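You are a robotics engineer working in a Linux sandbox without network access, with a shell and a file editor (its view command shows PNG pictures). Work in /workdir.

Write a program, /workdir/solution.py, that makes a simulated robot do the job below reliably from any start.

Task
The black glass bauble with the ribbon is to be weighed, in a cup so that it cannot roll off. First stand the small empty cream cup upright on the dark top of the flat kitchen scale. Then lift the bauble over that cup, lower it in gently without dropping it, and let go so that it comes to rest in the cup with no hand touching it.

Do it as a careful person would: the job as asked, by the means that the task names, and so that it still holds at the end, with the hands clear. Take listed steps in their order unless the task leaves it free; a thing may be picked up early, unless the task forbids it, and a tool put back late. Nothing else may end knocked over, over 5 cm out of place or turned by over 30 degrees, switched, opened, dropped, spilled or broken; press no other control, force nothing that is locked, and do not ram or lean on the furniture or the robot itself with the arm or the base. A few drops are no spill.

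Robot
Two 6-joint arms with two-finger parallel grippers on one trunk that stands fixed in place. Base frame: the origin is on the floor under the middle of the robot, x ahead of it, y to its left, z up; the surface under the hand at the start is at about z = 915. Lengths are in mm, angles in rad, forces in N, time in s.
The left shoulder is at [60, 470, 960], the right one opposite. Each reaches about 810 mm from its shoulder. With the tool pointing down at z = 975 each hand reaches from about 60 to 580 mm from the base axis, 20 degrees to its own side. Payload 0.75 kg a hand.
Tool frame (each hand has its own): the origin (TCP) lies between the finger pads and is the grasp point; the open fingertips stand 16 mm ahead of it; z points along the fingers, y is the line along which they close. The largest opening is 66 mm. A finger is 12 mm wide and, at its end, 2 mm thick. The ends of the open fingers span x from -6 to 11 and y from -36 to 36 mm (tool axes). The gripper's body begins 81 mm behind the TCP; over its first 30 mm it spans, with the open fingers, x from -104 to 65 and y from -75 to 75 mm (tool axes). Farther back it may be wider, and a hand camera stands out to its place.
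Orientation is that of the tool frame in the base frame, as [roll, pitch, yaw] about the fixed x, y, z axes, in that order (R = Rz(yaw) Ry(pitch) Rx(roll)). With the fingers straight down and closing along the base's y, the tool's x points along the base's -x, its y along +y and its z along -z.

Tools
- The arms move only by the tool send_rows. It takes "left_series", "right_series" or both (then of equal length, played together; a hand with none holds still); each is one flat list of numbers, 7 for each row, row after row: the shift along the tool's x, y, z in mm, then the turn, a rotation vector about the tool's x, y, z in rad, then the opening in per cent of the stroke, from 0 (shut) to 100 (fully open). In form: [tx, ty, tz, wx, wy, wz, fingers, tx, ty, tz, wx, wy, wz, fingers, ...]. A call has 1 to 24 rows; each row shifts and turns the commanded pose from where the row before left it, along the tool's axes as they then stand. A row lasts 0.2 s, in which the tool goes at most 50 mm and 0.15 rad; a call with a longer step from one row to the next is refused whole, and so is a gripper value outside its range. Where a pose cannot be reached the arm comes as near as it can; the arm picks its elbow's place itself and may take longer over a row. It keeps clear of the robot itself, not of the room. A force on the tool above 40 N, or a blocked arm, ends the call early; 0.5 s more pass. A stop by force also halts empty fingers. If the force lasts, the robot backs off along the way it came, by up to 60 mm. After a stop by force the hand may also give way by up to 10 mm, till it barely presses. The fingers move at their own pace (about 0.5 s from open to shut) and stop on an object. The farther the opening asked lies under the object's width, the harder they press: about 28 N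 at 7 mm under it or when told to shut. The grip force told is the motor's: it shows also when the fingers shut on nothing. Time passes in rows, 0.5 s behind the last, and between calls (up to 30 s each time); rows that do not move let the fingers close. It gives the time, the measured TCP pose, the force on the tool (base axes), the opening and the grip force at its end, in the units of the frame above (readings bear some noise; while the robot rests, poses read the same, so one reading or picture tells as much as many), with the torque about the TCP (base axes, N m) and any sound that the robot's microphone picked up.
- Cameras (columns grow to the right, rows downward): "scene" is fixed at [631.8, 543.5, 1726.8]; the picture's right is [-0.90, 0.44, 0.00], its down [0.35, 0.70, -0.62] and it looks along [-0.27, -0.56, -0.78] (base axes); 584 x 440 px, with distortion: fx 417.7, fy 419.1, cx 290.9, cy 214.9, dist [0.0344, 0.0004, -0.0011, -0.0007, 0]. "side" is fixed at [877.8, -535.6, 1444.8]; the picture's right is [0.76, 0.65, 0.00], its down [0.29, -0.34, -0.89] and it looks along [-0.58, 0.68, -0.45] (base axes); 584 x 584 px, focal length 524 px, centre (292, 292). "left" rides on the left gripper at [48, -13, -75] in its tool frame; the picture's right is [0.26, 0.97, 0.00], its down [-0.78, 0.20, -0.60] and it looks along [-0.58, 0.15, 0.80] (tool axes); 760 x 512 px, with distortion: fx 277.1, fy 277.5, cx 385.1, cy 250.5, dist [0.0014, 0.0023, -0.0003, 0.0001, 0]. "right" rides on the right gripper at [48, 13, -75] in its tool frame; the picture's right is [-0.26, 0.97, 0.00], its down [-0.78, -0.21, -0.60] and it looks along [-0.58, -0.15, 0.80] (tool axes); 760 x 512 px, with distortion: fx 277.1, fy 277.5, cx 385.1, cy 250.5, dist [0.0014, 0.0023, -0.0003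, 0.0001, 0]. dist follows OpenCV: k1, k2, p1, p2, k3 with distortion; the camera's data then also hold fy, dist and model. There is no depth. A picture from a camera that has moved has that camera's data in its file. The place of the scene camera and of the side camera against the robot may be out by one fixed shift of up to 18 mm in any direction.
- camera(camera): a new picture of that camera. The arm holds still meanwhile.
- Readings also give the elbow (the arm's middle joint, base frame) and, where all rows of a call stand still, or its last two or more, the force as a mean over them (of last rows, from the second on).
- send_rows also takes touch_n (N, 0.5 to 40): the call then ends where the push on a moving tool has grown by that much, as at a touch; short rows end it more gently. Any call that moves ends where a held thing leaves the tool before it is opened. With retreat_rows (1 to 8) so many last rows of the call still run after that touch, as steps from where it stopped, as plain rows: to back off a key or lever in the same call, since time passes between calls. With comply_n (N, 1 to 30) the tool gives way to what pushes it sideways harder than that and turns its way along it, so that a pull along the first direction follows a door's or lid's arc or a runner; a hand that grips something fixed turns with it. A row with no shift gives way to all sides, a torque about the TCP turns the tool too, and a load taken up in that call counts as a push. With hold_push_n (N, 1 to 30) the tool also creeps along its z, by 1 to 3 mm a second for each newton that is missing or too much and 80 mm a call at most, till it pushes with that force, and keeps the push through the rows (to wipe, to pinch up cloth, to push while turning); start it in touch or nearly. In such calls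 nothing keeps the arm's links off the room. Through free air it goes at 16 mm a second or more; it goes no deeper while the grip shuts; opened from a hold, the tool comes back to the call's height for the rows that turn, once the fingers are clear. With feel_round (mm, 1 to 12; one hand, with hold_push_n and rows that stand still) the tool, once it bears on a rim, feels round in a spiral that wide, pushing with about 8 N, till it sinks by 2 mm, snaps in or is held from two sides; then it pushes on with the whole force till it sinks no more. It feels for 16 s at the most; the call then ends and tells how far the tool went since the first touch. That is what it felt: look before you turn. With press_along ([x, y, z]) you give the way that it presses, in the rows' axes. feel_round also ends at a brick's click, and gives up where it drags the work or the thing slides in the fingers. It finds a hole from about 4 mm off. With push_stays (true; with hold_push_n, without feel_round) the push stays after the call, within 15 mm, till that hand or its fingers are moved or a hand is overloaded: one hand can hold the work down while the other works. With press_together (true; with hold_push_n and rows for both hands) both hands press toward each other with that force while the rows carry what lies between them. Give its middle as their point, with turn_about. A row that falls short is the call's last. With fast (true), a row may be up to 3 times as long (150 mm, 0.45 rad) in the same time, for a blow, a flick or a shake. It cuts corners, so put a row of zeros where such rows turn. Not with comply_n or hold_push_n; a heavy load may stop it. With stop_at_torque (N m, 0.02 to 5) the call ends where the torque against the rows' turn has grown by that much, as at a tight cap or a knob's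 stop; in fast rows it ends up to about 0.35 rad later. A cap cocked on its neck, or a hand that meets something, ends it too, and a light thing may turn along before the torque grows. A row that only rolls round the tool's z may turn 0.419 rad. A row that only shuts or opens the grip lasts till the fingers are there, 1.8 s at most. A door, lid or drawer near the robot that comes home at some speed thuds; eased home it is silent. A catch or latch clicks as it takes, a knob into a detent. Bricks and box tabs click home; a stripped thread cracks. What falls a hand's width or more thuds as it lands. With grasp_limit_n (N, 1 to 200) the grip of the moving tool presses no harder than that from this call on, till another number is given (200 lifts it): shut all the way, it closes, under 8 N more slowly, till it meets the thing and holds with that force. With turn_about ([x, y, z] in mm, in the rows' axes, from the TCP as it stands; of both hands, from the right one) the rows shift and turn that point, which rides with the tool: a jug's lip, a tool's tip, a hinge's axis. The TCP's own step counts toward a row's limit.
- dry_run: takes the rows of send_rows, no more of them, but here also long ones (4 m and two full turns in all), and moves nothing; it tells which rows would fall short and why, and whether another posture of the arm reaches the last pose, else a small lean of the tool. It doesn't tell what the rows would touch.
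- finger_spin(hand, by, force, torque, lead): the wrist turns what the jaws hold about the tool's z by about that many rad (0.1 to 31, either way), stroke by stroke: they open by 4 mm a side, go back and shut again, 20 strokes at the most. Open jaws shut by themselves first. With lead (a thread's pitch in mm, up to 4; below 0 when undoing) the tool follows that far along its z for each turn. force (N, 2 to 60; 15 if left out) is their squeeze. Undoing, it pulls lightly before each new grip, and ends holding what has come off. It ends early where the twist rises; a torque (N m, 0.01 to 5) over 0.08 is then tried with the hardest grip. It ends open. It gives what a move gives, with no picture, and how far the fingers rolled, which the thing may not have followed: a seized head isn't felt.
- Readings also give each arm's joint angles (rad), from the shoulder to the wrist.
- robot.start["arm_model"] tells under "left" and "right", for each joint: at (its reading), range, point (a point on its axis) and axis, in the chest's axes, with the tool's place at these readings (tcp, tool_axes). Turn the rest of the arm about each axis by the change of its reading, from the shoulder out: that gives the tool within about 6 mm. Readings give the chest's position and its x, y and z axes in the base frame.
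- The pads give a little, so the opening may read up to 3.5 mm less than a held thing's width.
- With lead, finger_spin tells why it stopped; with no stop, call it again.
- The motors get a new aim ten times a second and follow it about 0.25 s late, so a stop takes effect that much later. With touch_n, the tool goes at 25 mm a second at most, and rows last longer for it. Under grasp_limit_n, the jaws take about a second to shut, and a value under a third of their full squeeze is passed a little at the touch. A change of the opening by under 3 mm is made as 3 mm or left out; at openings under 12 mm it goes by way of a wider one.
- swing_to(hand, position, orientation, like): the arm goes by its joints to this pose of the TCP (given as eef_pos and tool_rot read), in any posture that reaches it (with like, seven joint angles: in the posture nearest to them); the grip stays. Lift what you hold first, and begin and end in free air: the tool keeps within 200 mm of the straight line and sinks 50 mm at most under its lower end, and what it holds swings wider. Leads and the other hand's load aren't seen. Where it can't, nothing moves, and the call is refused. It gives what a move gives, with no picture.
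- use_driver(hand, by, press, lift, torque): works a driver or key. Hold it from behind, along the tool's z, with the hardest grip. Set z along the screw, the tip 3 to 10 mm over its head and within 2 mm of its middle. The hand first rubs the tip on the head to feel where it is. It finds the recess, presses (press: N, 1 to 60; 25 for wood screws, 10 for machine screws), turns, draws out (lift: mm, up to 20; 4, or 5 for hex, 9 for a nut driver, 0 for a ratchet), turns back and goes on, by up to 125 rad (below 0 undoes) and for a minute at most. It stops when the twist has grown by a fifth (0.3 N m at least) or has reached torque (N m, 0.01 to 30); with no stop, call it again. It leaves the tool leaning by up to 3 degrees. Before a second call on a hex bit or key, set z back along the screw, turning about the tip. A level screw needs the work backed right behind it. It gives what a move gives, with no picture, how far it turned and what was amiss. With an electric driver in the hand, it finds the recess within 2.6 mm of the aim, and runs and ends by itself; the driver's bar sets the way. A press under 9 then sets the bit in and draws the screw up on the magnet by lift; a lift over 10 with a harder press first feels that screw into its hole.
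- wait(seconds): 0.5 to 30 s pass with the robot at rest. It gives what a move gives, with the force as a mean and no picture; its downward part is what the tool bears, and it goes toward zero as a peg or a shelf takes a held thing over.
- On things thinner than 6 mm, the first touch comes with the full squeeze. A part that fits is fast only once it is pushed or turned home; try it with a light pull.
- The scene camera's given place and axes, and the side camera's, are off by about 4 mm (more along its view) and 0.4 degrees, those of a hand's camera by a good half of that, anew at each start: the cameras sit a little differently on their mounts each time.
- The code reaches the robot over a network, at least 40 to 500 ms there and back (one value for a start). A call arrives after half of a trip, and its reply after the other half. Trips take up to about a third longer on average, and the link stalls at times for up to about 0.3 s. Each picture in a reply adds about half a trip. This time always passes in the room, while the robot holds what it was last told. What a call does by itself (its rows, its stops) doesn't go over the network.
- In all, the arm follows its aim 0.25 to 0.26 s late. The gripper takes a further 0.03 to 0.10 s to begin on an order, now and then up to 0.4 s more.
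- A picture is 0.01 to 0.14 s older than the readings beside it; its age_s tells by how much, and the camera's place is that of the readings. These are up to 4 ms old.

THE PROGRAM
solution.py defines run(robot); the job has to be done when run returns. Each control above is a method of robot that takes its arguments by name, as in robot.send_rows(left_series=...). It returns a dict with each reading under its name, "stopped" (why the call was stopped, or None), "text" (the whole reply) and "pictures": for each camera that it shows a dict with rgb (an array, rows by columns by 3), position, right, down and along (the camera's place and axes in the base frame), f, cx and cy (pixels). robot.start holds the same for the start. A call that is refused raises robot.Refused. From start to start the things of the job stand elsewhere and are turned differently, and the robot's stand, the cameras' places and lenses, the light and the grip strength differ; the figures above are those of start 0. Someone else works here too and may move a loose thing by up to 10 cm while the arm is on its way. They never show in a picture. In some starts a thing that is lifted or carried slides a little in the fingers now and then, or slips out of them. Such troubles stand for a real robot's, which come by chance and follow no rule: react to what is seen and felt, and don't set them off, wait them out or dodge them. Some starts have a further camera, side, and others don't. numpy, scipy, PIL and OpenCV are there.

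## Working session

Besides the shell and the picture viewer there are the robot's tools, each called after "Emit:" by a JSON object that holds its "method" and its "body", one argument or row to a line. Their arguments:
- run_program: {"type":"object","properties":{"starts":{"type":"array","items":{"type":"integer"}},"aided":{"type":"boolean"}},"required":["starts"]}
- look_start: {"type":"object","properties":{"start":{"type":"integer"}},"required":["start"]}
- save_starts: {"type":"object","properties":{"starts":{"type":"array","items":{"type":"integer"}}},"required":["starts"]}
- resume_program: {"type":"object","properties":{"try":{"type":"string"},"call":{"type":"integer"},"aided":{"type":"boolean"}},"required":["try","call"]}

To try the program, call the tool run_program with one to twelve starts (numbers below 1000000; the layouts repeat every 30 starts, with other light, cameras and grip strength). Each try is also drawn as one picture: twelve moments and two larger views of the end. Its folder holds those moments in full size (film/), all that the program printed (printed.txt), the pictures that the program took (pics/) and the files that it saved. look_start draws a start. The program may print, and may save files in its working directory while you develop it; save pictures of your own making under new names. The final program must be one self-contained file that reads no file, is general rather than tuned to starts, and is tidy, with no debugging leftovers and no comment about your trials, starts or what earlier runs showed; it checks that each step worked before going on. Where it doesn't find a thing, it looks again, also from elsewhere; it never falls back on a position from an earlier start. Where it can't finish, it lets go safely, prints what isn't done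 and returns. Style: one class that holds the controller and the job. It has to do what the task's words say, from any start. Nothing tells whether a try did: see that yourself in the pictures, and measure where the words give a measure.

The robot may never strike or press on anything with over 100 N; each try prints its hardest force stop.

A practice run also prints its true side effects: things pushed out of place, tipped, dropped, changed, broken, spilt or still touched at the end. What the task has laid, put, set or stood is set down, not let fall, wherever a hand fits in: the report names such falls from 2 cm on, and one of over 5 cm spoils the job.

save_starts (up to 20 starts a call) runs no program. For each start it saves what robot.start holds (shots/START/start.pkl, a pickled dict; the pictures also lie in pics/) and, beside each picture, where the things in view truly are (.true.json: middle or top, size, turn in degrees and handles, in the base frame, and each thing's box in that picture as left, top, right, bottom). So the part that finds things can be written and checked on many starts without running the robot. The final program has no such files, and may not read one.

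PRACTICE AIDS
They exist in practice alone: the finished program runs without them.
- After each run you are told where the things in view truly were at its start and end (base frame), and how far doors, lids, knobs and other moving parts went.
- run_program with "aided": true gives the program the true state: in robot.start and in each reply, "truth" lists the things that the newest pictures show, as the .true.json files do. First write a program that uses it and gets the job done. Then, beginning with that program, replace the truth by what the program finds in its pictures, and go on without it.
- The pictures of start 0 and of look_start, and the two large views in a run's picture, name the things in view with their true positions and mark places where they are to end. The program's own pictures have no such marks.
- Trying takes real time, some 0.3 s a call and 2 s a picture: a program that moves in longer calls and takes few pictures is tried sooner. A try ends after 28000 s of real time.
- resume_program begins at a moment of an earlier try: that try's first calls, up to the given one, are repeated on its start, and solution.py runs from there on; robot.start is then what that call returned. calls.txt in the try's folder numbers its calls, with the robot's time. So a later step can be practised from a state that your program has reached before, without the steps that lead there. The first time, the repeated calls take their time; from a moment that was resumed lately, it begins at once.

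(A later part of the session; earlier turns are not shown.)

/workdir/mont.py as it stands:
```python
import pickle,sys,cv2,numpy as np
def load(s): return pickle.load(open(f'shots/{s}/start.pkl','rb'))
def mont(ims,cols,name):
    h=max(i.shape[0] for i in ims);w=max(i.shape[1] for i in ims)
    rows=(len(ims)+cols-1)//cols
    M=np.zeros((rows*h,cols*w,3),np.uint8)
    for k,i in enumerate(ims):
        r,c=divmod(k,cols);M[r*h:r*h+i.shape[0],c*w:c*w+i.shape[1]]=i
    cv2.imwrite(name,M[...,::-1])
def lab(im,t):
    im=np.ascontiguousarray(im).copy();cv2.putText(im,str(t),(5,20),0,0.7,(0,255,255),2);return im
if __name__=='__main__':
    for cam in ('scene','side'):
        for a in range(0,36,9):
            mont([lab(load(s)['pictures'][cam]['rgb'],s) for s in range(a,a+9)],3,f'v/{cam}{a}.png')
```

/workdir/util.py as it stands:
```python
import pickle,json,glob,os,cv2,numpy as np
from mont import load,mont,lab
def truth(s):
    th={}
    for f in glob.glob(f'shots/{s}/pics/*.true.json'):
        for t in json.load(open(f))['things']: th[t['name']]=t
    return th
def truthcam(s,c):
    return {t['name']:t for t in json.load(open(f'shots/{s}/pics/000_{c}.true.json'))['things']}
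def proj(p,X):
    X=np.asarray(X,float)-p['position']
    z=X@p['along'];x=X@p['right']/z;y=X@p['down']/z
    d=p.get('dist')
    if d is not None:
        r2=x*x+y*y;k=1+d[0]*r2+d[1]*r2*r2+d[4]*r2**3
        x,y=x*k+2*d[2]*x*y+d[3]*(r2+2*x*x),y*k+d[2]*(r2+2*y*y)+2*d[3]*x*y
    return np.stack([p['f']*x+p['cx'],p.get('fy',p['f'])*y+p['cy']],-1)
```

Emit:
{"method": "run_program", "body": {
  "starts": [2],
  "aided": true
}}

```text
start 2: the program ran to its end; ended at 29 s after 40 calls; force stops 0; side effects: none; picture: runs/003_start2/film.png
truly, at the start (base frame, mm): tasting cup middle [464.0, -268.0, 948.0], turned 158.0 degrees; kitchen scale pan top [510.0, -68.0, 933.0], turned 180.0 degrees; glass bauble middle [432.0, 262.0, 1005.0], turned 38.0 degrees; kitchen scale middle [510.0, -50.0, 924.0], turned 180.0 degrees; kitchen scale tare button middle [455.0, 36.0, 934.0], slid to -0.0 (shut 0.0, open 2.0)
truly, at the end (base frame, mm): tasting cup middle [464.0, -268.0, 948.0], turned 158.0 degrees; kitchen scale pan top [510.0, -68.0, 933.0], turned 180.0 degrees; glass bauble middle [432.0, 262.0, 1005.0], turned 38.0 degrees; kitchen scale middle [510.0, -50.0, 924.0], turned 180.0 degrees; kitchen scale tare button middle [455.0, 36.0, 934.0], slid to -0.0 (shut 0.0, open 2.0); film lid middle [676.0, -500.0, 973.0], its own corners [[650.0, -464.0, 972.0], [650.0, -536.0, 972.0], [710.0, -536.0, 972.0], [710.0, -464.0, 972.0]], 100% lying open; rice cup middle [680.0, -500.0, 944.0], turned -90.0 degrees; sponge middle [730.0, 390.0, 931.0]; linen drawer middle [580.0, 120.0, 745.0], slid to 0.0 (shut 0.0, open 410.0)
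truly, parts that move: kitchen scale tare button slides from 0 (shut) to 2 (open) mm: -0 at the start, -0 to -0 on the way, -0 at the end; linen drawer slides from 0 (shut) to 410 (open) mm: 0 at the start, 0 to 0 on the way, 0 at the end
[-3.6, -4.4, -0.8] w 66.0 0.1 None []
move t 6.2 p [ 306.5 -177.4 1174.5] err [-0.8 -0.8  2.2] rot [ 0.3  -0.11 -0.  ] F [6.0, 7.0, 11.1] w 66.0 0.1 None []
move t 7.0 p [ 307.  -176.6 1171.6] err [-0.3  0.   1.3] rot [ 0.23  0.   -0.06] F [6.3, 7.5, 10.8] w 66.0 0.1 None []
move t 7.7 p [ 307.6 -176.  1167.6] err [ 0.3  0.6 -0.7] rot [-0.    0.17 -0.  ] F [8.1, 9.8, 12.3] w 66.0 0.0 None []
move t 8.5 p [ 307.5 -175.9 1167.5] err [ 0.2 -1.3 -0.8] rot [ 0.    0.17 -0.13] F [-1.4, -4.5, -3.3] w 66.0 0.2 None []
move t 9.3 p [ 307.  -175.2 1168.1] err [-0.3 -2.6 -0.2] rot [-0.    0.11 -0.  ] F [-9.7, -13.0, -15.0] w 66.0 0.0 None []
move t 10.0 p [ 306.4 -173.7 1170.5] err [-0.9 -3.1  2.2] rot [ 0.41 -0.17 -0.  ] F [-11.4, -15.5, -17.2] w 66.0 0.1 None []
move t 10.8 p [ 306.4 -173.6 1170.6] err [-0.9 -1.   2.3] rot [ 0.53 -0.17 -0.  ] F [-3.5, -4.5, -3.9] w 66.0 0.1 None []
move t 11.6 p [ 306.7 -173.8 1170.5] err [-0.6  0.8  2.2] rot [ 0.41 -0.17 -0.  ] F [-1.2, 0.3, 0.4] w 66.0 0.1 None []
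move t 12.3 p [ 307.5 -174.5 1169.7] err [0.2 2.1 1.4] rot [ 0.29 -0.11 -0.13] F [6.7, 8.3, 10.5] w 66.0 0.1 None []
move t 14.1 p [ 381.2 -265.6 1101.4] err [ 0.8  2.8 -3.5] rot [-0.31  1.03 -0.36] F [11.7, 9.0, 7.1] w 66.0 0.1 None []
taken ['stopped', 'text', 'taken', 'truth', 'pictures']
move t 15.3 p [ 410.1 -251.8 1051.5] err [-1.6  1.   7.2] rot [ 0.7  -0.45 -0.21] F [-0.1, 1.4, 6.7] w 66.0 0.1 None []
move t 16.4 p [ 425.9 -243.2 1021.5] err [-1.4  1.8  7.5] rot [ 0.78 -0.4  -0.15] F [0.4, 1.4, 7.4] w 66.0 0.0 None []
move t 18.1 p [ 381.9 -268.5 1093.3] err [  1.5  -0.1 -11.6] rot [-0.36  1.14 -0.48] F [2.1, 1.4, -9.3] w 66.0 0.1 None []
move t 19.3 p [ 381.4 -268.6 1095.4] err [ 1.  -0.2 -9.5] rot [-0.38  0.94 -0.3 ] F [2.6, -0.3, -7.6] w 0.0 25.4 None []
move t 20.4 p [ 380.7 -268.7 1095.7] err [ 0.3 -0.3 -9.2] rot [-0.5   1.07 -0.27] F [2.1, -1.7, -8.9] w 33.0 0.1 None []
move t 23.0 p [ 293.7  339.1 1154. ] err [ 1.4 -1.  -1. ] rot [0.62 0.59 0.09] F [8.2, -2.2, 9.9] w 66.0 0.1 None []
move t 24.8 p [ 325.7  321.  1049.6] err [-1.6  0.4  4.6] rot [ 0.13 -0.39 -0.15] F [-0.2, -1.2, 7.7] w 66.0 0.1 None []
move t 26.0 p [ 367.7  300.2 1000.8] err [-3.2  4.  -4.2] rot [0.56 0.49 0.15] F [-11.2, 5.7, -2.3] w 66.0 0.0 None []
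move t 27.1 p [396.2 281.4 990. ] err [-5.3  2.3 -5. ] rot [ 0.62  0.59 -0.13] F [-11.1, 4.9, -0.6] w 66.0 0.0 None []
move t 28.7 p [ 331.   318.8 1043.4] err [ 3.7 -1.8 -1.6] rot [ 0.49  0.07 -0.23] F [10.3, -6.8, 3.0] w 66.0 0.1 None []
```

```bash
cd /workdir; ls runs/003_start2 runs/003_start2/pics; head -32 runs/003_start2/printed.txt | cut -c1-600; head -5 runs/003_start2/calls.txt | cut -c1-300
cat > t3.py <<'E'
from util import *
log=pickle.load(open('runs/003_start2/log.pkl','rb'))
ims=[lab(r['pictures'][c]['rgb'],f'{i} {c}') for i,(c,r,l) in enumerate(log)]
mont([ims[i] for i in (0,1,2,4,5,3)],2,'v/a.png');mont(ims[6:],2,'v/b.png')
print(log[0][1]['truth'])
E
python3 t3.py
```

```text
runs/003_start2:
calls.txt
film
film.png
log.pkl
pics
printed.txt
solution.py

runs/003_start2/pics:
000_left.json
000_left.png
000_right.json
000_right.png
000_scene.json
000_scene.png
000_side.json
000_side.png
021_right.json
021_right.png
023_right.json
023_right.png
026_right.json
026_right.png
027_side.json
027_side.png
030_right.json
030_right.png
032_right.json
032_right.png
035_left.json
035_left.png
037_left.json
037_left.png
039_left.json
039_left.png
041_left.json
041_left.png
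042_side.json
042_side.png
043_scene.json
043_scene.png
left hand would fall short: row 2 (row 2: joint 2 at its end (1 is at the shoulder); short by 246.0 mm and 0.0 rad; no clear posture reaches the last pose from here)
move t 0.9 p [ 307.  -176.4 1168.3] err [-0.3  0.2  0. ] rot [ 0.11  0.11 -0.06] F [-2.3, -1.8, -2.8] w 66.0 0.1 None []
clock: 0.9
left_eef_pos: [300.6, 470.3, 1163.7]
left_tool_rot: [-3.14, -0.008, 3.14]
left_contact_force: [-0.6, 0.3, 0.6]
left_mean force: [0.35, 0.08, 1.06]
left_wrist_torque: [0.09, 0.06, 0.07]
left_grip_width: 66.0
left_finger_force: 0.0
left_joint angles: [-0.002, -0.328, 0.0, 1.559, 0.002, 1.92, -0.003]
left_elbow: [19.9, 469.9, 1263.0]
right_eef_pos: [307.0, -176.4, 1168.3]
right_tool_rot: [-3.138, -0.007, -3.142]
right_contact_force: [-2.3, -1.8, -2.8]
right_mean force: [-2.47, -1.99, -2.71]
right_wrist_torque: [0.02, -0.12, -0.05]
right_grip_width: 66.0
right_finger_force: 0.1
right_joint angles: [0.871, 0.178, 0.0, 0.97, 0.003, 2.002, 0.871]
right_elbow: [131.9, -385.0, 1244.8]
right joints allow a turn about the tool's z of: [2.094, -3.84]
chest position: [0.2, 0.1, 960.0]
chest axes: [[1.0, 0.0, 0.0], [0.0, 1.0, 0.0], [0.0, 0.0, 1.0]]
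['stopped', 'text', 'clock', 'left_eef_pos', 'left_tool_rot', 'left_contact_force', 'left_mean force', 'left_wrist_torque', 'left_grip_width', 'left_finger_force', 'left_joint angles', 'left_elbow', 'right_eef_pos', 'right_tool_rot', 'right_contact_force', 'right_mean force', 'right_wrist_torque', 'right_grip_width', 'right_finger_force', 'right_joint angles', 'right_elbow', "right joints allow a turn about the tool's z of", 'chest position', 'chest axes', 'truth', 'pictures']
move t 1.7 p [ 307.1 -176.4 1168.4] err [-0.2  0.2  0.1] rot [ 0.11  0.11 -0.06] F [-1.2, -1.6, -2.6] w 66.0 0.1 None []
move t 2.4 p [ 306.9 -176.4 1169.5] err [-0.4  0.2 -0.8] rot [ 0.17 -0.   -0.07] F [-11.1, -12.4, -14.9] w 66.0 0.0 None []
move t 3.2 p [ 306.3 -177.  1172.5] err [-1.  -0.4  0.2] rot [ 0.29 -0.11 -0.07] F [-11.9, -13.0, -16.8] w 66.0 0.1 None []
move t 4.0 p [ 305.7 -178.  1175.9] err [-1.6 -1.4  1.6] rot [ 0.41 -0.17 -0.  ] F [-12.4, -14.2, -17.3] w 66.0 0.0 None []
move t 4.7 p [ 305.6 -178.4 1177.7] err [-1.7 -1.8  1.4] rot [ 0.41 -0.17 -0.  ] F [-12.9, -14.4, -17.1] w 66.0 0.0 None []
move t 5.5 p [ 305.7 -178.3 1177.9] err [-1.6 -1.7  3.6] rot [ 0.41 -0.17 -0.  ] F [-3.6, -4.4, -0.8] w 66.0 0.1 None []
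move t 6.2 p [ 306.5 -177.4 1174.5] err [-0.8 -0.8  2.2] rot [ 0.3  -0.11 -0.  ] F [6.0, 7.0, 11.1] w 66.0 0.1 None []
1 0.2 s dry_run
2 0.9 s send_rows
3 1.7 s send_rows
4 2.4 s send_rows
5 3.2 s send_rows
[{'name': 'tasting cup', 'centre': [464.0, -268.0, 948.0], 'size': [80.0, 78.0, 66.0], 'yaw': 158.0, 'tilt': 0, 'foot_top_z': [915.0, 981.0]}, {'name': 'kitchen scale pan', 'top': [510.0, -68.0, 933.0], 'size': [146.0, 140.0], 'yaw': 180.0}, {'name': 'glass bauble', 'centre': [432.0, 262.0, 1005.0], 'size': [45.0, 45.0, 181.0], 'yaw': 38.0, 'tilt': 0, 'foot_top_z': [915.0, 1096.0]}, {'name': 'kitchen scale', 'centre': [510.0, -50.0, 924.0], 'size': [170.0, 220.0, 18.0], 'yaw': 180.0, 'tilt': 0, 'foot_top_z': [915.0, 933.0]}, {'name': 'kitchen scale tare button', 'centre': [455.0, 36.0, 934.0], 'handles': [[455.0, 36.0, 936.0]], 'moves': 'slides', 'axis': [0.0, 0.0, -1.0], 'now': -0.0, 'shut_open': [0.0, 2.0]}, {'name': 'film lid', 'centre': [676.0, -500.0, 973.0], 'corners': [[676.0, -547.0, 972.0], [727.0, -504.0, 972.0], [684.0, -453.0, 972.0], [616.0, -500.0, 976.0]], 'top_z': 976.0, 'own_corners': [[650.0, -464.0, 972.0], [650.0, -536.0, 972.0], [710.0, -536.0, 972.0], [710.0, -464.0, 972.0]], 'lies_open': 1.0}, {'name': 'rice cup', 'centre': [680.0, -500.0, 944.0], 'size': [89.0, 87.0, 57.0], 'yaw': -90.0, 'tilt': 0, 'foot_top_z': [915.0, 972.0]}]
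```

View /workdir/v/a.png

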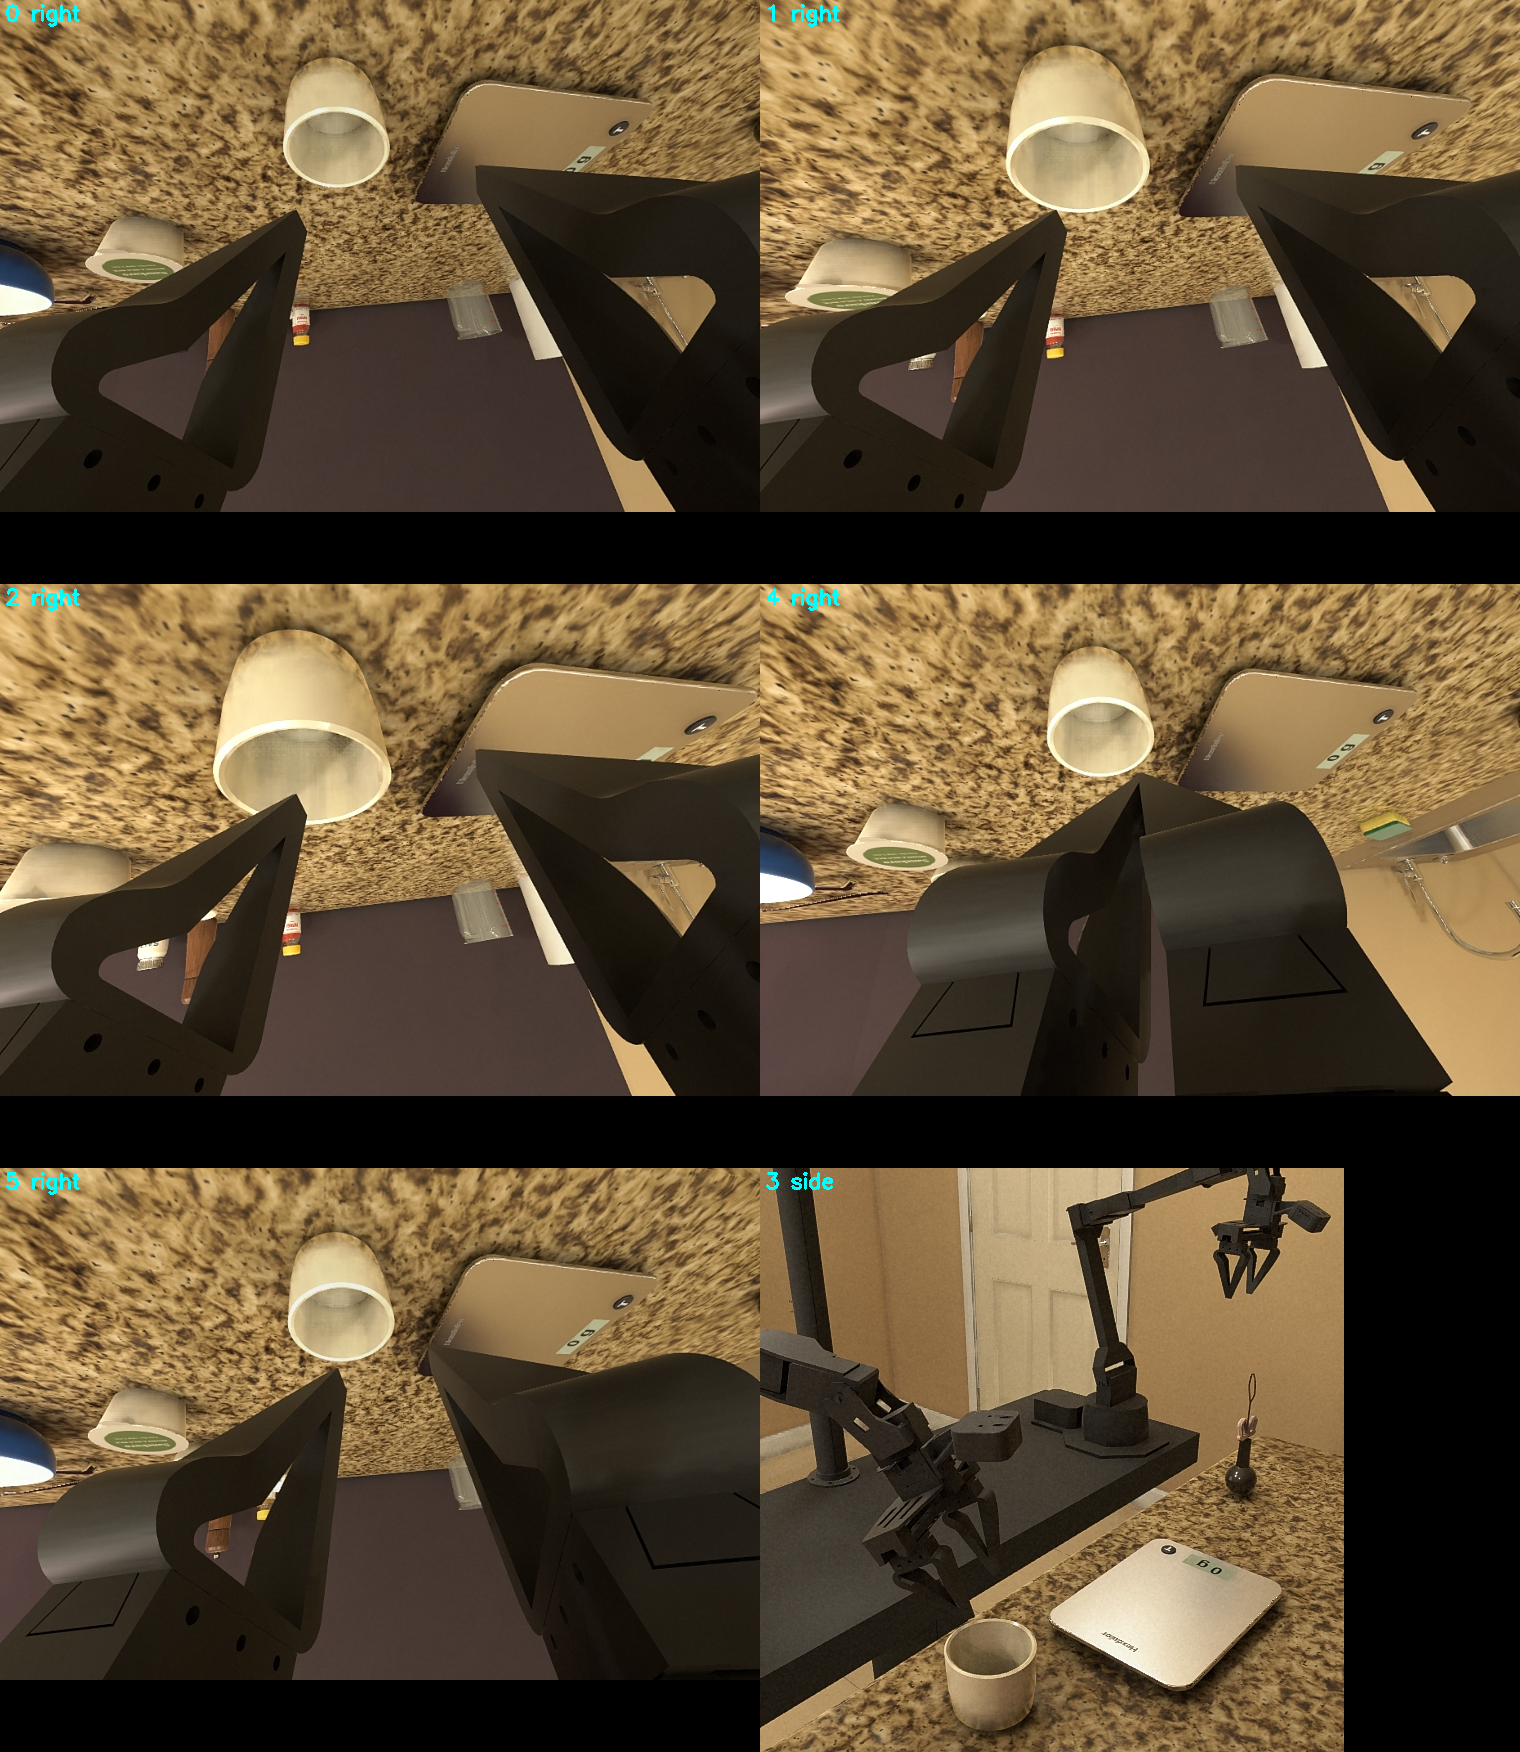

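View /workdir/v/b.png

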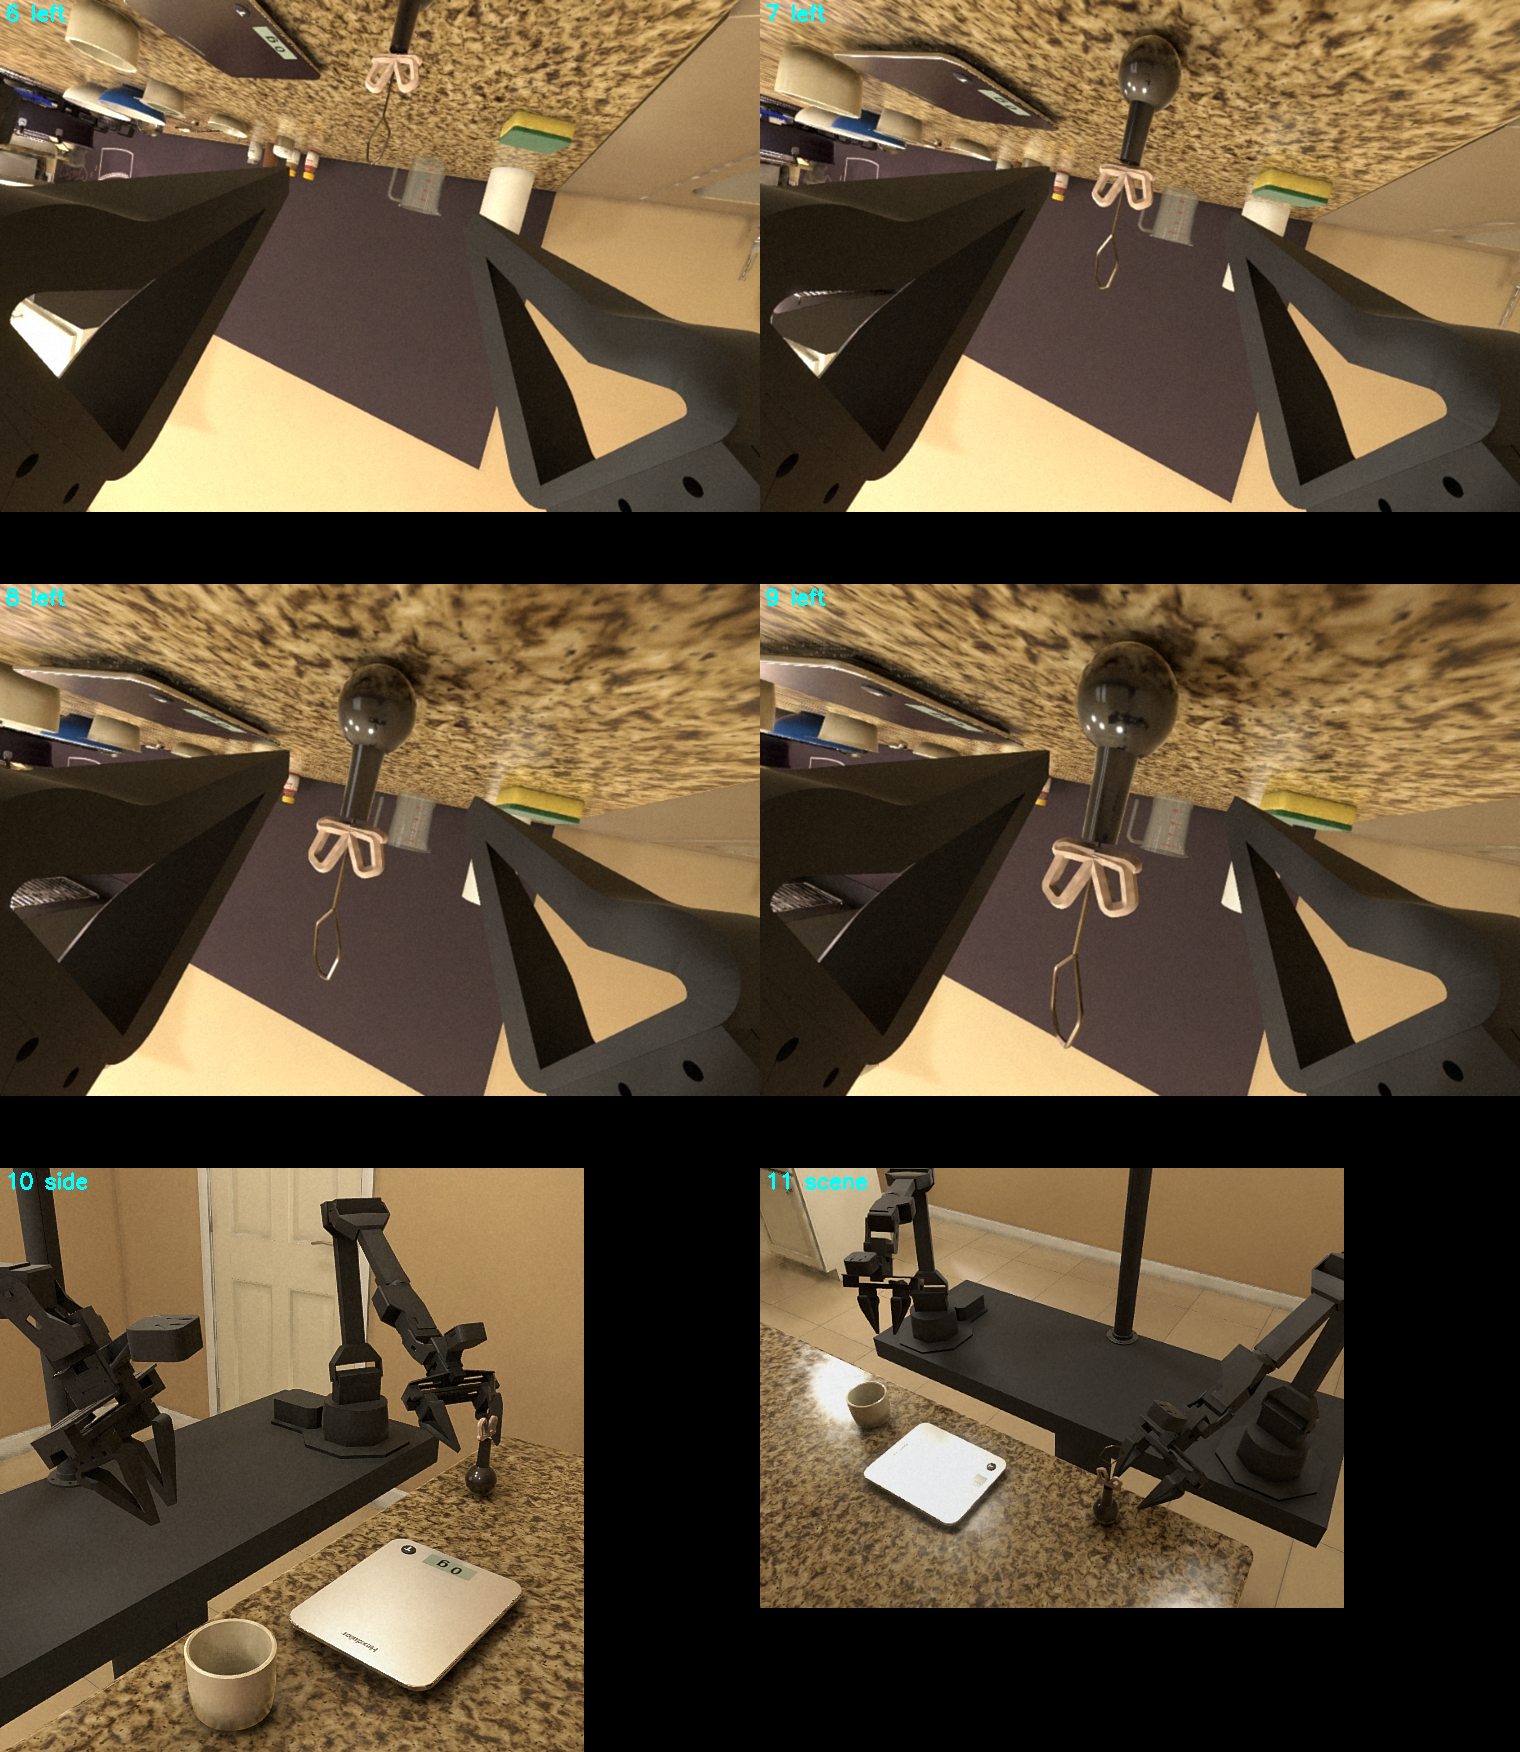

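```bash
cd /workdir; cat > reg.py <<'E'
from util import *
from scipy.spatial.transform import Rotation as Rot
from scipy.optimize import least_squares
Z=915.
class Cam:
    def __init__(s,p):
        s.rgb=p['rgb'];s.pos=np.array(p['position'],float)
        u,_,vt=np.linalg.svd(np.c_[p['right'],p['down'],p['along']]);s.R=u@vt
        s.f=np.array([p['f'],p.get('fy',p['f'])]);s.c=np.array([p['cx'],p['cy']]);s.d=np.array(p.get('dist',np.zeros(5)),float)
        s.grey=np.log(cv2.cvtColor(s.rgb,cv2.COLOR_RGB2GRAY).astype(np.float32)+12)
    def project(s,X,pos=None,R=None):
        q=(X-(s.pos if pos is None else pos))@(s.R if R is None else R)
        z=np.maximum(q[...,2],1e-3);x=np.clip(q[...,0]/z,-3,3);y=np.clip(q[...,1]/z,-3,3);d=s.d
        r2=x*x+y*y;k=1+r2*(d[0]+r2*(d[1]+r2*d[4]))
        return np.stack([x*k+2*d[2]*x*y+d[3]*(r2+2*x*x),y*k+d[2]*(r2+2*y*y)+2*d[3]*x*y],-1)*s.f+s.c
RES=2.;X0,Y0=150.,-750.;NX,NY=450,750
def ortho(cam,ss=1):
    g=(np.arange(NX*ss)-(ss-1)/2)/ss*RES+X0;h=(np.arange(NY*ss)-(ss-1)/2)/ss*RES+Y0
    P=np.stack([*np.meshgrid(g,h,indexing='ij'),np.full((NX*ss,NY*ss),Z)],-1)
    u=cam.project(P).astype(np.float32)
    im=cv2.remap(cam.grey,u,None,cv2.INTER_LINEAR,borderValue=np.nan)
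    im=cv2.resize(im,(NY,NX),interpolation=cv2.INTER_AREA)
    ok=np.isfinite(im);im=np.where(ok,im,np.nanmean(im)).astype(np.float32)
    im=cv2.GaussianBlur(im,(0,0),0.8)-cv2.GaussianBlur(im,(0,0),5)
    return im*ok,ok
def register(cam,ref,verbose=False):
    M,Mok=ref
    for it,(S,H) in enumerate(((36,12),(8,12),(3,10))):
        I,ok=ortho(cam,2)
        ok=cv2.erode(ok.astype(np.uint8),np.ones((2*H+1,)*2))>0
        W=[];U=[];Q=[]
        for i in range(H+S,NX-H-S,12):
            for j in range(H+S,NY-H-S,12):
                P=np.array([X0+i*RES,Y0+j*RES,Z]);v=cam.pos-P
                if not ok[i,j] or not Mok[i,j] or v[2]/np.linalg.norm(v)<0.17 or np.linalg.norm(v)>650: continue
                r=cv2.matchTemplate(M[i-H-S:i+H+S+1,j-H-S:j+H+S+1],I[i-H:i+H+1,j-H:j+H+1],cv2.TM_CCOEFF_NORMED)
                a,b=np.unravel_index(r.argmax(),r.shape)
                if r[a,b]<0.45 or not(0<a<2*S and 0<b<2*S):continue
                sub=lambda m,c,p:0.5*(m-p)/(m-2*c+p-1e-9)
                W.append(P+RES*np.array([a-S+sub(*r[a-1:a+2,b]),b-S+sub(*r[a,b-1:b+2]),0]));U.append(cam.project(P));Q.append(r[a,b])
        if len(W)<8:return None
        W=np.array(W);U=np.array(U);K=np.array([[cam.f[0],0,cam.c[0]],[0,cam.f[1],cam.c[1]],[0,0,1]])
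        good,rv,tv,inl=cv2.solvePnPRansac(W,U,K,cam.d,reprojectionError=(5,2.5,1.5)[it],iterationsCount=500,flags=cv2.SOLVEPNP_AP3P)
        if not good:return None
        inl=inl.ravel()
        def res(x):return (cam.project(W[inl],cam.pos+x[:3],Rot.from_rotvec(x[3:]).as_matrix()@cam.R)-U[inl]).ravel()
        o=least_squares(res,np.zeros(6),loss='soft_l1',f_scale=0.5,x_scale=[1,1,1,.003,.003,.003])
        cam.pos=cam.pos+o.x[:3];cam.R=Rot.from_rotvec(o.x[3:]).as_matrix()@cam.R
        if verbose:print(it,len(W),len(inl),np.mean(Q),o.fun.std())
    return len(inl),round(o.fun.std(),2)
def report(p,ref,tcp,Rt):
    c=Cam(p);p0,R0=c.pos.copy(),c.R.copy();n=register(c,ref)
    dR=c.R@R0.T;t=c.pos+dR@(tcp-p0)
    return f"{n} dtcp {np.round(t-tcp,1)} drot base {np.round(np.degrees(Rot.from_matrix(dR).as_rotvec()),2)} tool {np.round(Rt.T@np.degrees(Rot.from_matrix(dR).as_rotvec()),2)}"
if __name__=='__main__':
    import time
    st=load(2);ref=ortho(Cam(st['pictures']['scene']));ref2=ortho(Cam(st['pictures']['side']))
    cv2.imwrite('v/a.png',np.clip(128+300*np.vstack([ref[0],ref2[0],ortho(Cam(st['pictures']['right']),2)[0]]),0,255).astype(np.uint8))
    log=pickle.load(open('runs/003_start2/log.pkl','rb'))
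    log=[(h,st,st) for h in('left','right')]+log
    for c,r,l in log:
        if c in('left','right'):
            t=time.time()
            for rf in (ref,ref2):print(c,l[c+'_eef_pos'],report(r['pictures'][c],rf,np.array(l[c+'_eef_pos']),Rot.from_euler('xyz',l[c+'_tool_rot']).as_matrix()))
E
time python3 reg.py
```

```text
left [300.6, 470.3, 1163.7] (76, np.float64(0.37)) dtcp [-22.   -1.9   6.5] drot base [-1.85  1.61 -1.74] tool [1.84 1.61 1.75]
left [300.6, 470.3, 1163.7] (72, np.float64(0.31)) dtcp [-19.9  23.3   3.3] drot base [-2.08  1.4  -1.22] tool [2.07 1.4  1.24]
right [307.3, -176.6, 1168.3] (153, np.float64(0.29)) dtcp [-28.3 -18.3  12.3] drot base [ 0.74  0.88 -0.4 ] tool [-0.74  0.88  0.39]
right [307.3, -176.6, 1168.3] (104, np.float64(0.32)) dtcp [-18.1  13.8   6.4] drot base [ 0.25  0.54 -0.47] tool [-0.25  0.54  0.47]
right [381.2, -265.6, 1101.4] (144, np.float64(0.33)) dtcp [-30.2 -18.9  10.4] drot base [ 1.07  0.98 -1.26] tool [-0.61  0.41  1.78]
right [381.2, -265.6, 1101.4] (84, np.float64(0.29)) dtcp [-17.6  10.6   5. ] drot base [ 0.95  0.64 -0.89] tool [-0.56  0.16  1.33]
right [410.1, -251.8, 1051.5] (122, np.float64(0.34)) dtcp [-29.2 -20.    7.8] drot base [ 1.16  0.89 -1.35] tool [-0.54  0.27  1.89]
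right [410.1, -251.8, 1051.5] (51, np.float64(0.23)) dtcp [-17.    9.7   4.2] drot base [ 0.98  0.65 -1.06] tool [-0.46  0.14  1.5 ]
right [425.9, -243.2, 1021.5] (92, np.float64(0.26)) dtcp [-25.6 -21.3   3.3] drot base [ 1.21  0.46 -1.02] tool [-0.59 -0.14  1.53]
right [425.9, -243.2, 1021.5] (38, np.float64(0.3)) dtcp [-16.4   9.5   3.2] drot base [ 1.01  0.58 -1.17] tool [-0.4   0.06  1.6 ]
right [381.4, -268.6, 1095.4] (127, np.float64(0.47)) dtcp [-28.7 -19.3   5.3] drot base [ 1.09  0.35 -1.4 ] tool [-0.31 -0.18  1.77]
right [381.4, -268.6, 1095.4] (85, np.float64(0.22)) dtcp [-18.5  10.3   5.4] drot base [ 0.92  0.55 -0.97] tool [-0.47  0.09  1.37]
right [380.7, -268.7, 1095.7] (130, np.float64(0.47)) dtcp [-30.3 -15.1   7.9] drot base [ 0.69  0.62 -1.76] tool [0.07 0.25 1.97]
right [380.7, -268.7, 1095.7] (89, np.float64(0.22)) dtcp [-17.7  10.8   4.6] drot base [ 0.95  0.59 -0.87] tool [-0.56  0.1   1.3 ]
left [293.7, 339.1, 1154.0] (72, np.float64(0.25)) dtcp [-20.9  -0.7  -0.7] drot base [-0.49  1.5  -0.48] tool [ 1.01  1.06 -0.75]
left [293.7, 339.1, 1154.0] (48, np.float64(0.28)) dtcp [-15.3  25.2  -2.2] drot base [-0.79  1.59 -0.28] tool [ 0.99  1.   -1.11]
left [325.7, 321.0, 1049.6] (126, np.float64(0.35)) dtcp [-20.6  -0.1  -1.9] drot base [-0.28  1.53  0.53] tool [ 0.04  1.2  -1.12]
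left [325.7, 321.0, 1049.6] (104, np.float64(0.28)) dtcp [-15.4  25.6  -3.1] drot base [-0.5   1.56  0.75] tool [-0.05  1.12 -1.41]
left [367.7, 300.2, 1000.8] (100, np.float64(0.45)) dtcp [-20.5  -2.2  -3.9] drot base [0.42 1.38 1.01] tool [-0.7   1.42 -0.77]
left [367.7, 300.2, 1000.8] (81, np.float64(0.25)) dtcp [-15.5  23.7  -4.8] drot base [0.22 1.38 1.2 ] tool [-0.79  1.32 -1.02]
left [396.2, 281.4, 990.0] (75, np.float64(0.42)) dtcp [-16.7   4.5  -3.7] drot base [0.62 1.31 2.24] tool [-1.87  1.46 -1.23]
left [396.2, 281.4, 990.0] (59, np.float64(0.3)) dtcp [-11.6  30.6  -4.6] drot base [0.39 1.27 2.38] tool [-1.89  1.31 -1.46]
real	0m30.756s
user	0m27.392s
sys	0m3.825s
```

```bash
cd /workdir; cat > t4.py <<'E'
from reg import *
st=load(2);ref=ortho(Cam(st['pictures']['side']))
log=pickle.load(open('runs/003_start2/log.pkl','rb'))
def samp(im,u):return cv2.remap(im,u.astype(np.float32).reshape(1,-1,2),None,cv2.INTER_LINEAR)[0]
def billboard(c,P,W,H0,H1,K):
    d=P-c.pos;d[2]=0;d/=np.linalg.norm(d);v=np.array([d[1],-d[0],0])
    a,b=np.meshgrid(np.arange(-W*K,W*K+1)/K,np.arange(H1*K,H0*K-1,-1)/K)
    X=P+a[...,None]*v+b[...,None]*np.array([0,0,1.])
    im=cv2.remap(c.rgb,c.project(X).astype(np.float32),None,cv2.INTER_CUBIC)
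    return im
c=Cam(log[2][1]['pictures']['right']);register(c,ref)
a=np.linspace(0,2*np.pi,90,endpoint=False);circ=np.c_[np.cos(a),np.sin(a),0*a]
from scipy.optimize import minimize
g=cv2.GaussianBlur(c.grey,(0,0),0.7)
def sc(P,r=39.5):return np.mean(np.tanh(5*(samp(g,c.project(P+circ*(r-.8)))-samp(g,c.project(P+circ*(r+.8))))))
best=max(((sc(np.array([x,y,z])),x,y,z) for x in range(430,480,2) for y in range(-280,-230,2) for z in range(975,989,2)))
o=minimize(lambda P:-sc(P),best[1:],method='Nelder-Mead',options=dict(initial_simplex=np.array(best[1:])+np.r_[np.zeros((1,3)),np.eye(3)]));P=o.x;print(best,P,o.fun)
print([(r,round(sc(P,r),2)) for r in np.arange(32,42,.5)])
K=4;im=cv2.resize(c.rgb[20:270,180:430],None,fx=K,fy=K,interpolation=cv2.INTER_CUBIC)
def draw(X,col):
    for u in (c.project(X)-[180,20]+.5)*K:cv2.circle(im,tuple(np.round(u).astype(int)),1,col,-1)
draw(P+circ*39.5,(255,0,0));draw(P+circ*35.5,(0,0,255))
for z,r in ((-20,39.5),(-40,39),(-50,37.5),(-58,34),(-66,28)):draw(P+circ*r+[0,0,z],(0,160,0))
ims=[im]
c=Cam(log[9][1]['pictures']['left']);register(c,ref)
g=cv2.GaussianBlur(c.grey,(0,0),0.7)
def ring(P,r):
    d=P-c.pos;D=np.linalg.norm(d);d/=D;u=np.cross(d,[0,0,1]);u/=np.linalg.norm(u);w=np.cross(u,d)
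    return P+(np.cos(a)[:,None]*u+np.sin(a)[:,None]*w)*r/np.sqrt(1-r*r/D/D)
def sc(P,r=22.5):return -np.mean(np.tanh(3*(samp(g,c.project(ring(P,r-.8)))-samp(g,c.project(ring(P,r+.8))))))
best=max(((sc(np.array([x,y,z])),x,y,z) for x in range(400,450,2) for y in range(260,310,2) for z in range(930,946,2)))
o=minimize(lambda P:-sc(P),best[1:],method='Nelder-Mead',options=dict(initial_simplex=np.array(best[1:])+np.r_[np.zeros((1,3)),np.eye(3)]));P=o.x;print(best,P,o.fun,c.pos)
K=7;im=billboard(c,P-[0,0,22.5],35,-5,135,K)
im=(255*(im/255.)**0.6).astype(np.uint8)
for h in range(0,135,5):cv2.line(im,(0,(135-h)*K),(20,(135-h)*K),(0,255,0),1);cv2.putText(im,str(h),(22,(135-h)*K+4),0,.4,(0,255,0))
for x in range(-30,31,5):
    for h in range(0,135,5):cv2.circle(im,((35+x)*K,(135-h)*K),1,(0,255,0),-1)
ims.append(im)
cv2.imwrite('v/a.png',np.hstack([ims[0][:981],ims[1]])[...,::-1])
E
python3 t4.py
```

```text
(np.float32(0.6199071), 446, -258, 985) [ 446.06684047 -257.31354826  985.29867823] -0.7099533677101135
[(np.float64(32.0), np.float32(-0.01)), (np.float64(32.5), np.float32(-0.01)), (np.float64(33.0), np.float32(-0.01)), (np.float64(33.5), np.float32(-0.03)), (np.float64(34.0), np.float32(-0.11)), (np.float64(34.5), np.float32(-0.38)), (np.float64(35.0), np.float32(-0.56)), (np.float64(35.5), np.float32(-0.56)), (np.float64(36.0), np.float32(-0.46)), (np.float64(36.5), np.float32(-0.26)), (np.float64(37.0), np.float32(-0.09)), (np.float64(37.5), np.float32(0.0)), (np.float64(38.0), np.float32(0.14)), (np.float64(38.5), np.float32(0.47)), (np.float64(39.0), np.float32(0.66)), (np.float64(39.5), np.float32(0.71)), (np.float64(40.0), np.float32(0.66)), (np.float64(40.5), np.float32(0.4)), (np.float64(41.0), np.float32(0.19)), (np.float64(41.5), np.float32(0.13))]
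(np.float32(0.57047963), 418, 280, 938) [417.57751602 280.7273612  938.24910686] -0.617168664932251 [300.66637956 341.36682448 985.23533841]
```

View /workdir/v/a.png

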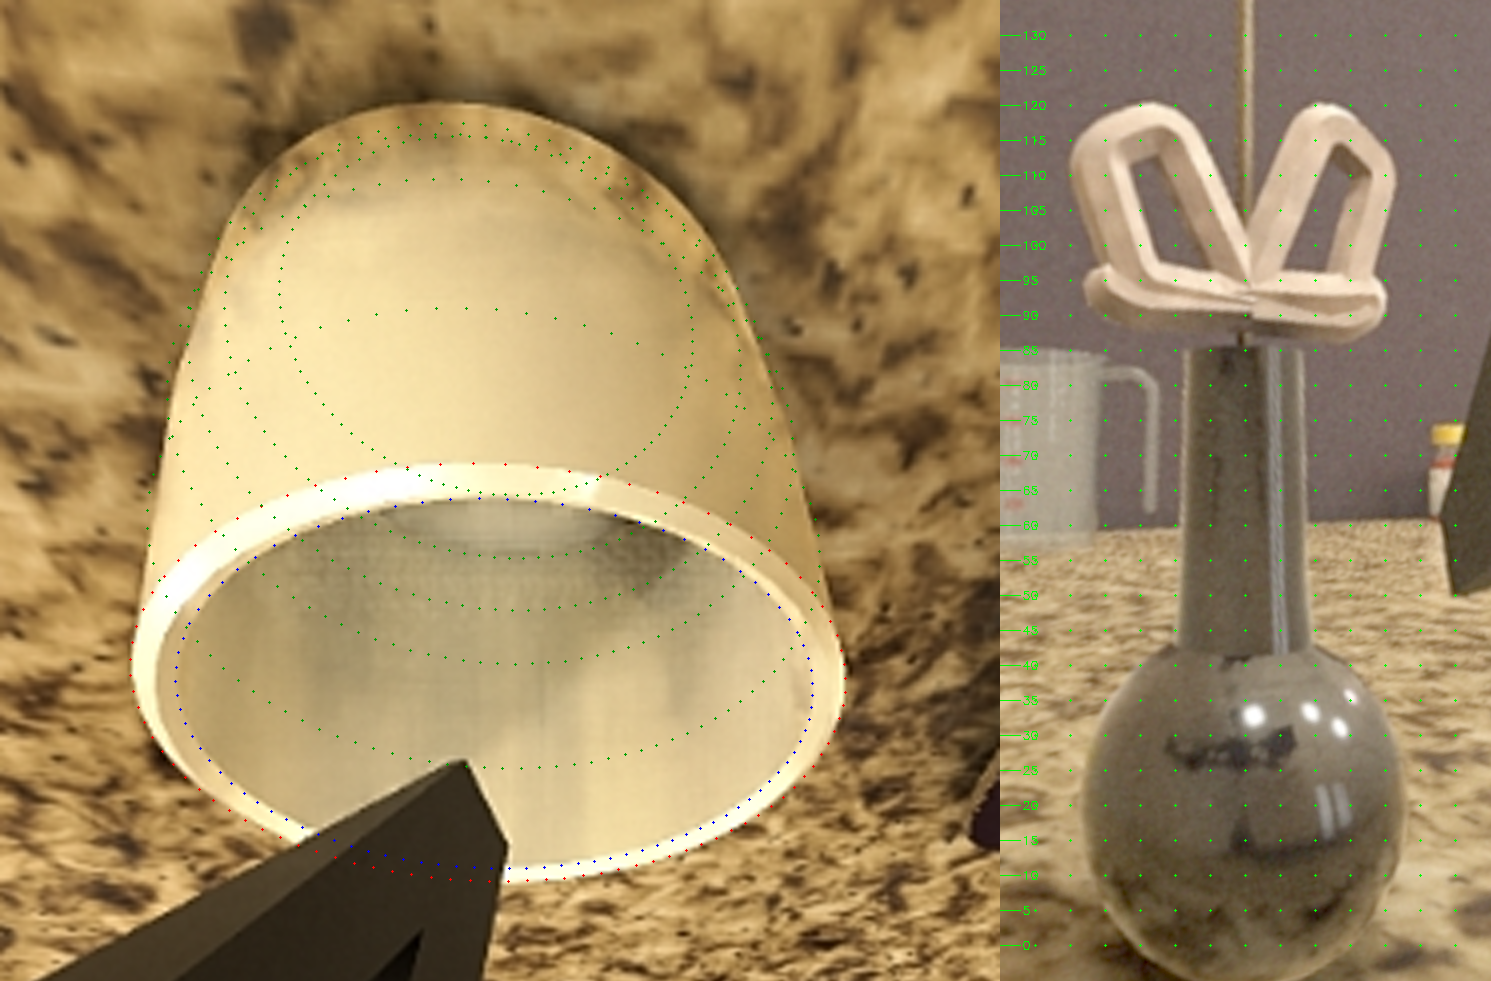

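Emit:
{"method": "save_starts", "body": {
  "starts": [40,41,42,43,44,45,46,47,48,49,50,51,52,53,54,55,56,57,58,59]
}}

```text
shots/40: start.pkl, pics/000_scene.true.json, pics/000_right.true.json, pics/000_left.true.json, pics/000_side.true.json
shots/41: start.pkl, pics/000_scene.true.json, pics/000_right.true.json, pics/000_left.true.json, pics/000_side.true.json
shots/42: start.pkl, pics/000_scene.true.json, pics/000_right.true.json, pics/000_left.true.json, pics/000_side.true.json
shots/43: start.pkl, pics/000_scene.true.json, pics/000_right.true.json, pics/000_left.true.json, pics/000_side.true.json
shots/44: start.pkl, pics/000_scene.true.json, pics/000_right.true.json, pics/000_left.true.json, pics/000_side.true.json
shots/45: start.pkl, pics/000_scene.true.json, pics/000_right.true.json, pics/000_left.true.json, pics/000_side.true.json
shots/46: start.pkl, pics/000_scene.true.json, pics/000_right.true.json, pics/000_left.true.json, pics/000_side.true.json
shots/47: start.pkl, pics/000_scene.true.json, pics/000_right.true.json, pics/000_left.true.json, pics/000_side.true.json
shots/48: start.pkl, pics/000_scene.true.json, pics/000_right.true.json, pics/000_left.true.json, pics/000_side.true.json
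shots/49: start.pkl, pics/000_scene.true.json, pics/000_right.true.json, pics/000_left.true.json, pics/000_side.true.json
shots/50: start.pkl, pics/000_scene.true.json, pics/000_right.true.json, pics/000_left.true.json, pics/000_side.true.json
shots/51: start.pkl, pics/000_scene.true.json, pics/000_right.true.json, pics/000_left.true.json, pics/000_side.true.json
shots/52: start.pkl, pics/000_scene.true.json, pics/000_right.true.json, pics/000_left.true.json, pics/000_side.true.json
shots/53: start.pkl, pics/000_scene.true.json, pics/000_right.true.json, pics/000_left.true.json, pics/000_side.true.json
shots/54: start.pkl, pics/000_scene.true.json, pics/000_right.true.json, pics/000_left.true.json, pics/000_side.true.json
shots/55: start.pkl, pics/000_scene.true.json, pics/000_right.true.json, pics/000_left.true.json, pics/000_side.true.json
shots/56: start.pkl, pics/000_scene.true.json, pics/000_right.true.json, pics/000_left.true.json, pics/000_side.true.json
shots/57: start.pkl, pics/000_scene.true.json, pics/000_right.true.json, pics/000_left.true.json, pics/000_side.true.json
shots/58: start.pkl, pics/000_scene.true.json, pics/000_right.true.json, pics/000_left.true.json, pics/000_side.true.json
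shots/59: start.pkl, pics/000_scene.true.json, pics/000_right.true.json, pics/000_left.true.json, pics/000_side.true.json
```

Emit:
{"method": "save_starts", "body": {
  "starts": [60,61,62,63,64,65,66,67,68,69,70,71,72,73,74,75,76,77,78,79]
}}

```text
shots/60: start.pkl, pics/000_scene.true.json, pics/000_right.true.json, pics/000_left.true.json, pics/000_side.true.json
shots/61: start.pkl, pics/000_scene.true.json, pics/000_right.true.json, pics/000_left.true.json, pics/000_side.true.json
shots/62: start.pkl, pics/000_scene.true.json, pics/000_right.true.json, pics/000_left.true.json, pics/000_side.true.json
shots/63: start.pkl, pics/000_scene.true.json, pics/000_right.true.json, pics/000_left.true.json, pics/000_side.true.json
shots/64: start.pkl, pics/000_scene.true.json, pics/000_right.true.json, pics/000_left.true.json, pics/000_side.true.json
shots/65: start.pkl, pics/000_scene.true.json, pics/000_right.true.json, pics/000_left.true.json, pics/000_side.true.json
shots/66: start.pkl, pics/000_scene.true.json, pics/000_right.true.json, pics/000_left.true.json, pics/000_side.true.json
shots/67: start.pkl, pics/000_scene.true.json, pics/000_right.true.json, pics/000_left.true.json, pics/000_side.true.json
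shots/68: start.pkl, pics/000_scene.true.json, pics/000_right.true.json, pics/000_left.true.json, pics/000_side.true.json
shots/69: start.pkl, pics/000_scene.true.json, pics/000_right.true.json, pics/000_left.true.json, pics/000_side.true.json
shots/70: start.pkl, pics/000_scene.true.json, pics/000_right.true.json, pics/000_left.true.json, pics/000_side.true.json
shots/71: start.pkl, pics/000_scene.true.json, pics/000_right.true.json, pics/000_left.true.json, pics/000_side.true.json
shots/72: start.pkl, pics/000_scene.true.json, pics/000_right.true.json, pics/000_left.true.json, pics/000_side.true.json
shots/73: start.pkl, pics/000_scene.true.json, pics/000_right.true.json, pics/000_left.true.json, pics/000_side.true.json
shots/74: start.pkl, pics/000_scene.true.json, pics/000_right.true.json, pics/000_left.true.json, pics/000_side.true.json
shots/75: start.pkl, pics/000_scene.true.json, pics/000_right.true.json, pics/000_left.true.json, pics/000_side.true.json
shots/76: start.pkl, pics/000_scene.true.json, pics/000_right.true.json, pics/000_left.true.json, pics/000_side.true.json
shots/77: start.pkl, pics/000_scene.true.json, pics/000_right.true.json, pics/000_left.true.json, pics/000_side.true.json
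shots/78: start.pkl, pics/000_scene.true.json, pics/000_right.true.json, pics/000_left.true.json, pics/000_side.true.json
shots/79: start.pkl, pics/000_scene.true.json, pics/000_right.true.json, pics/000_left.true.json, pics/000_side.true.json
```

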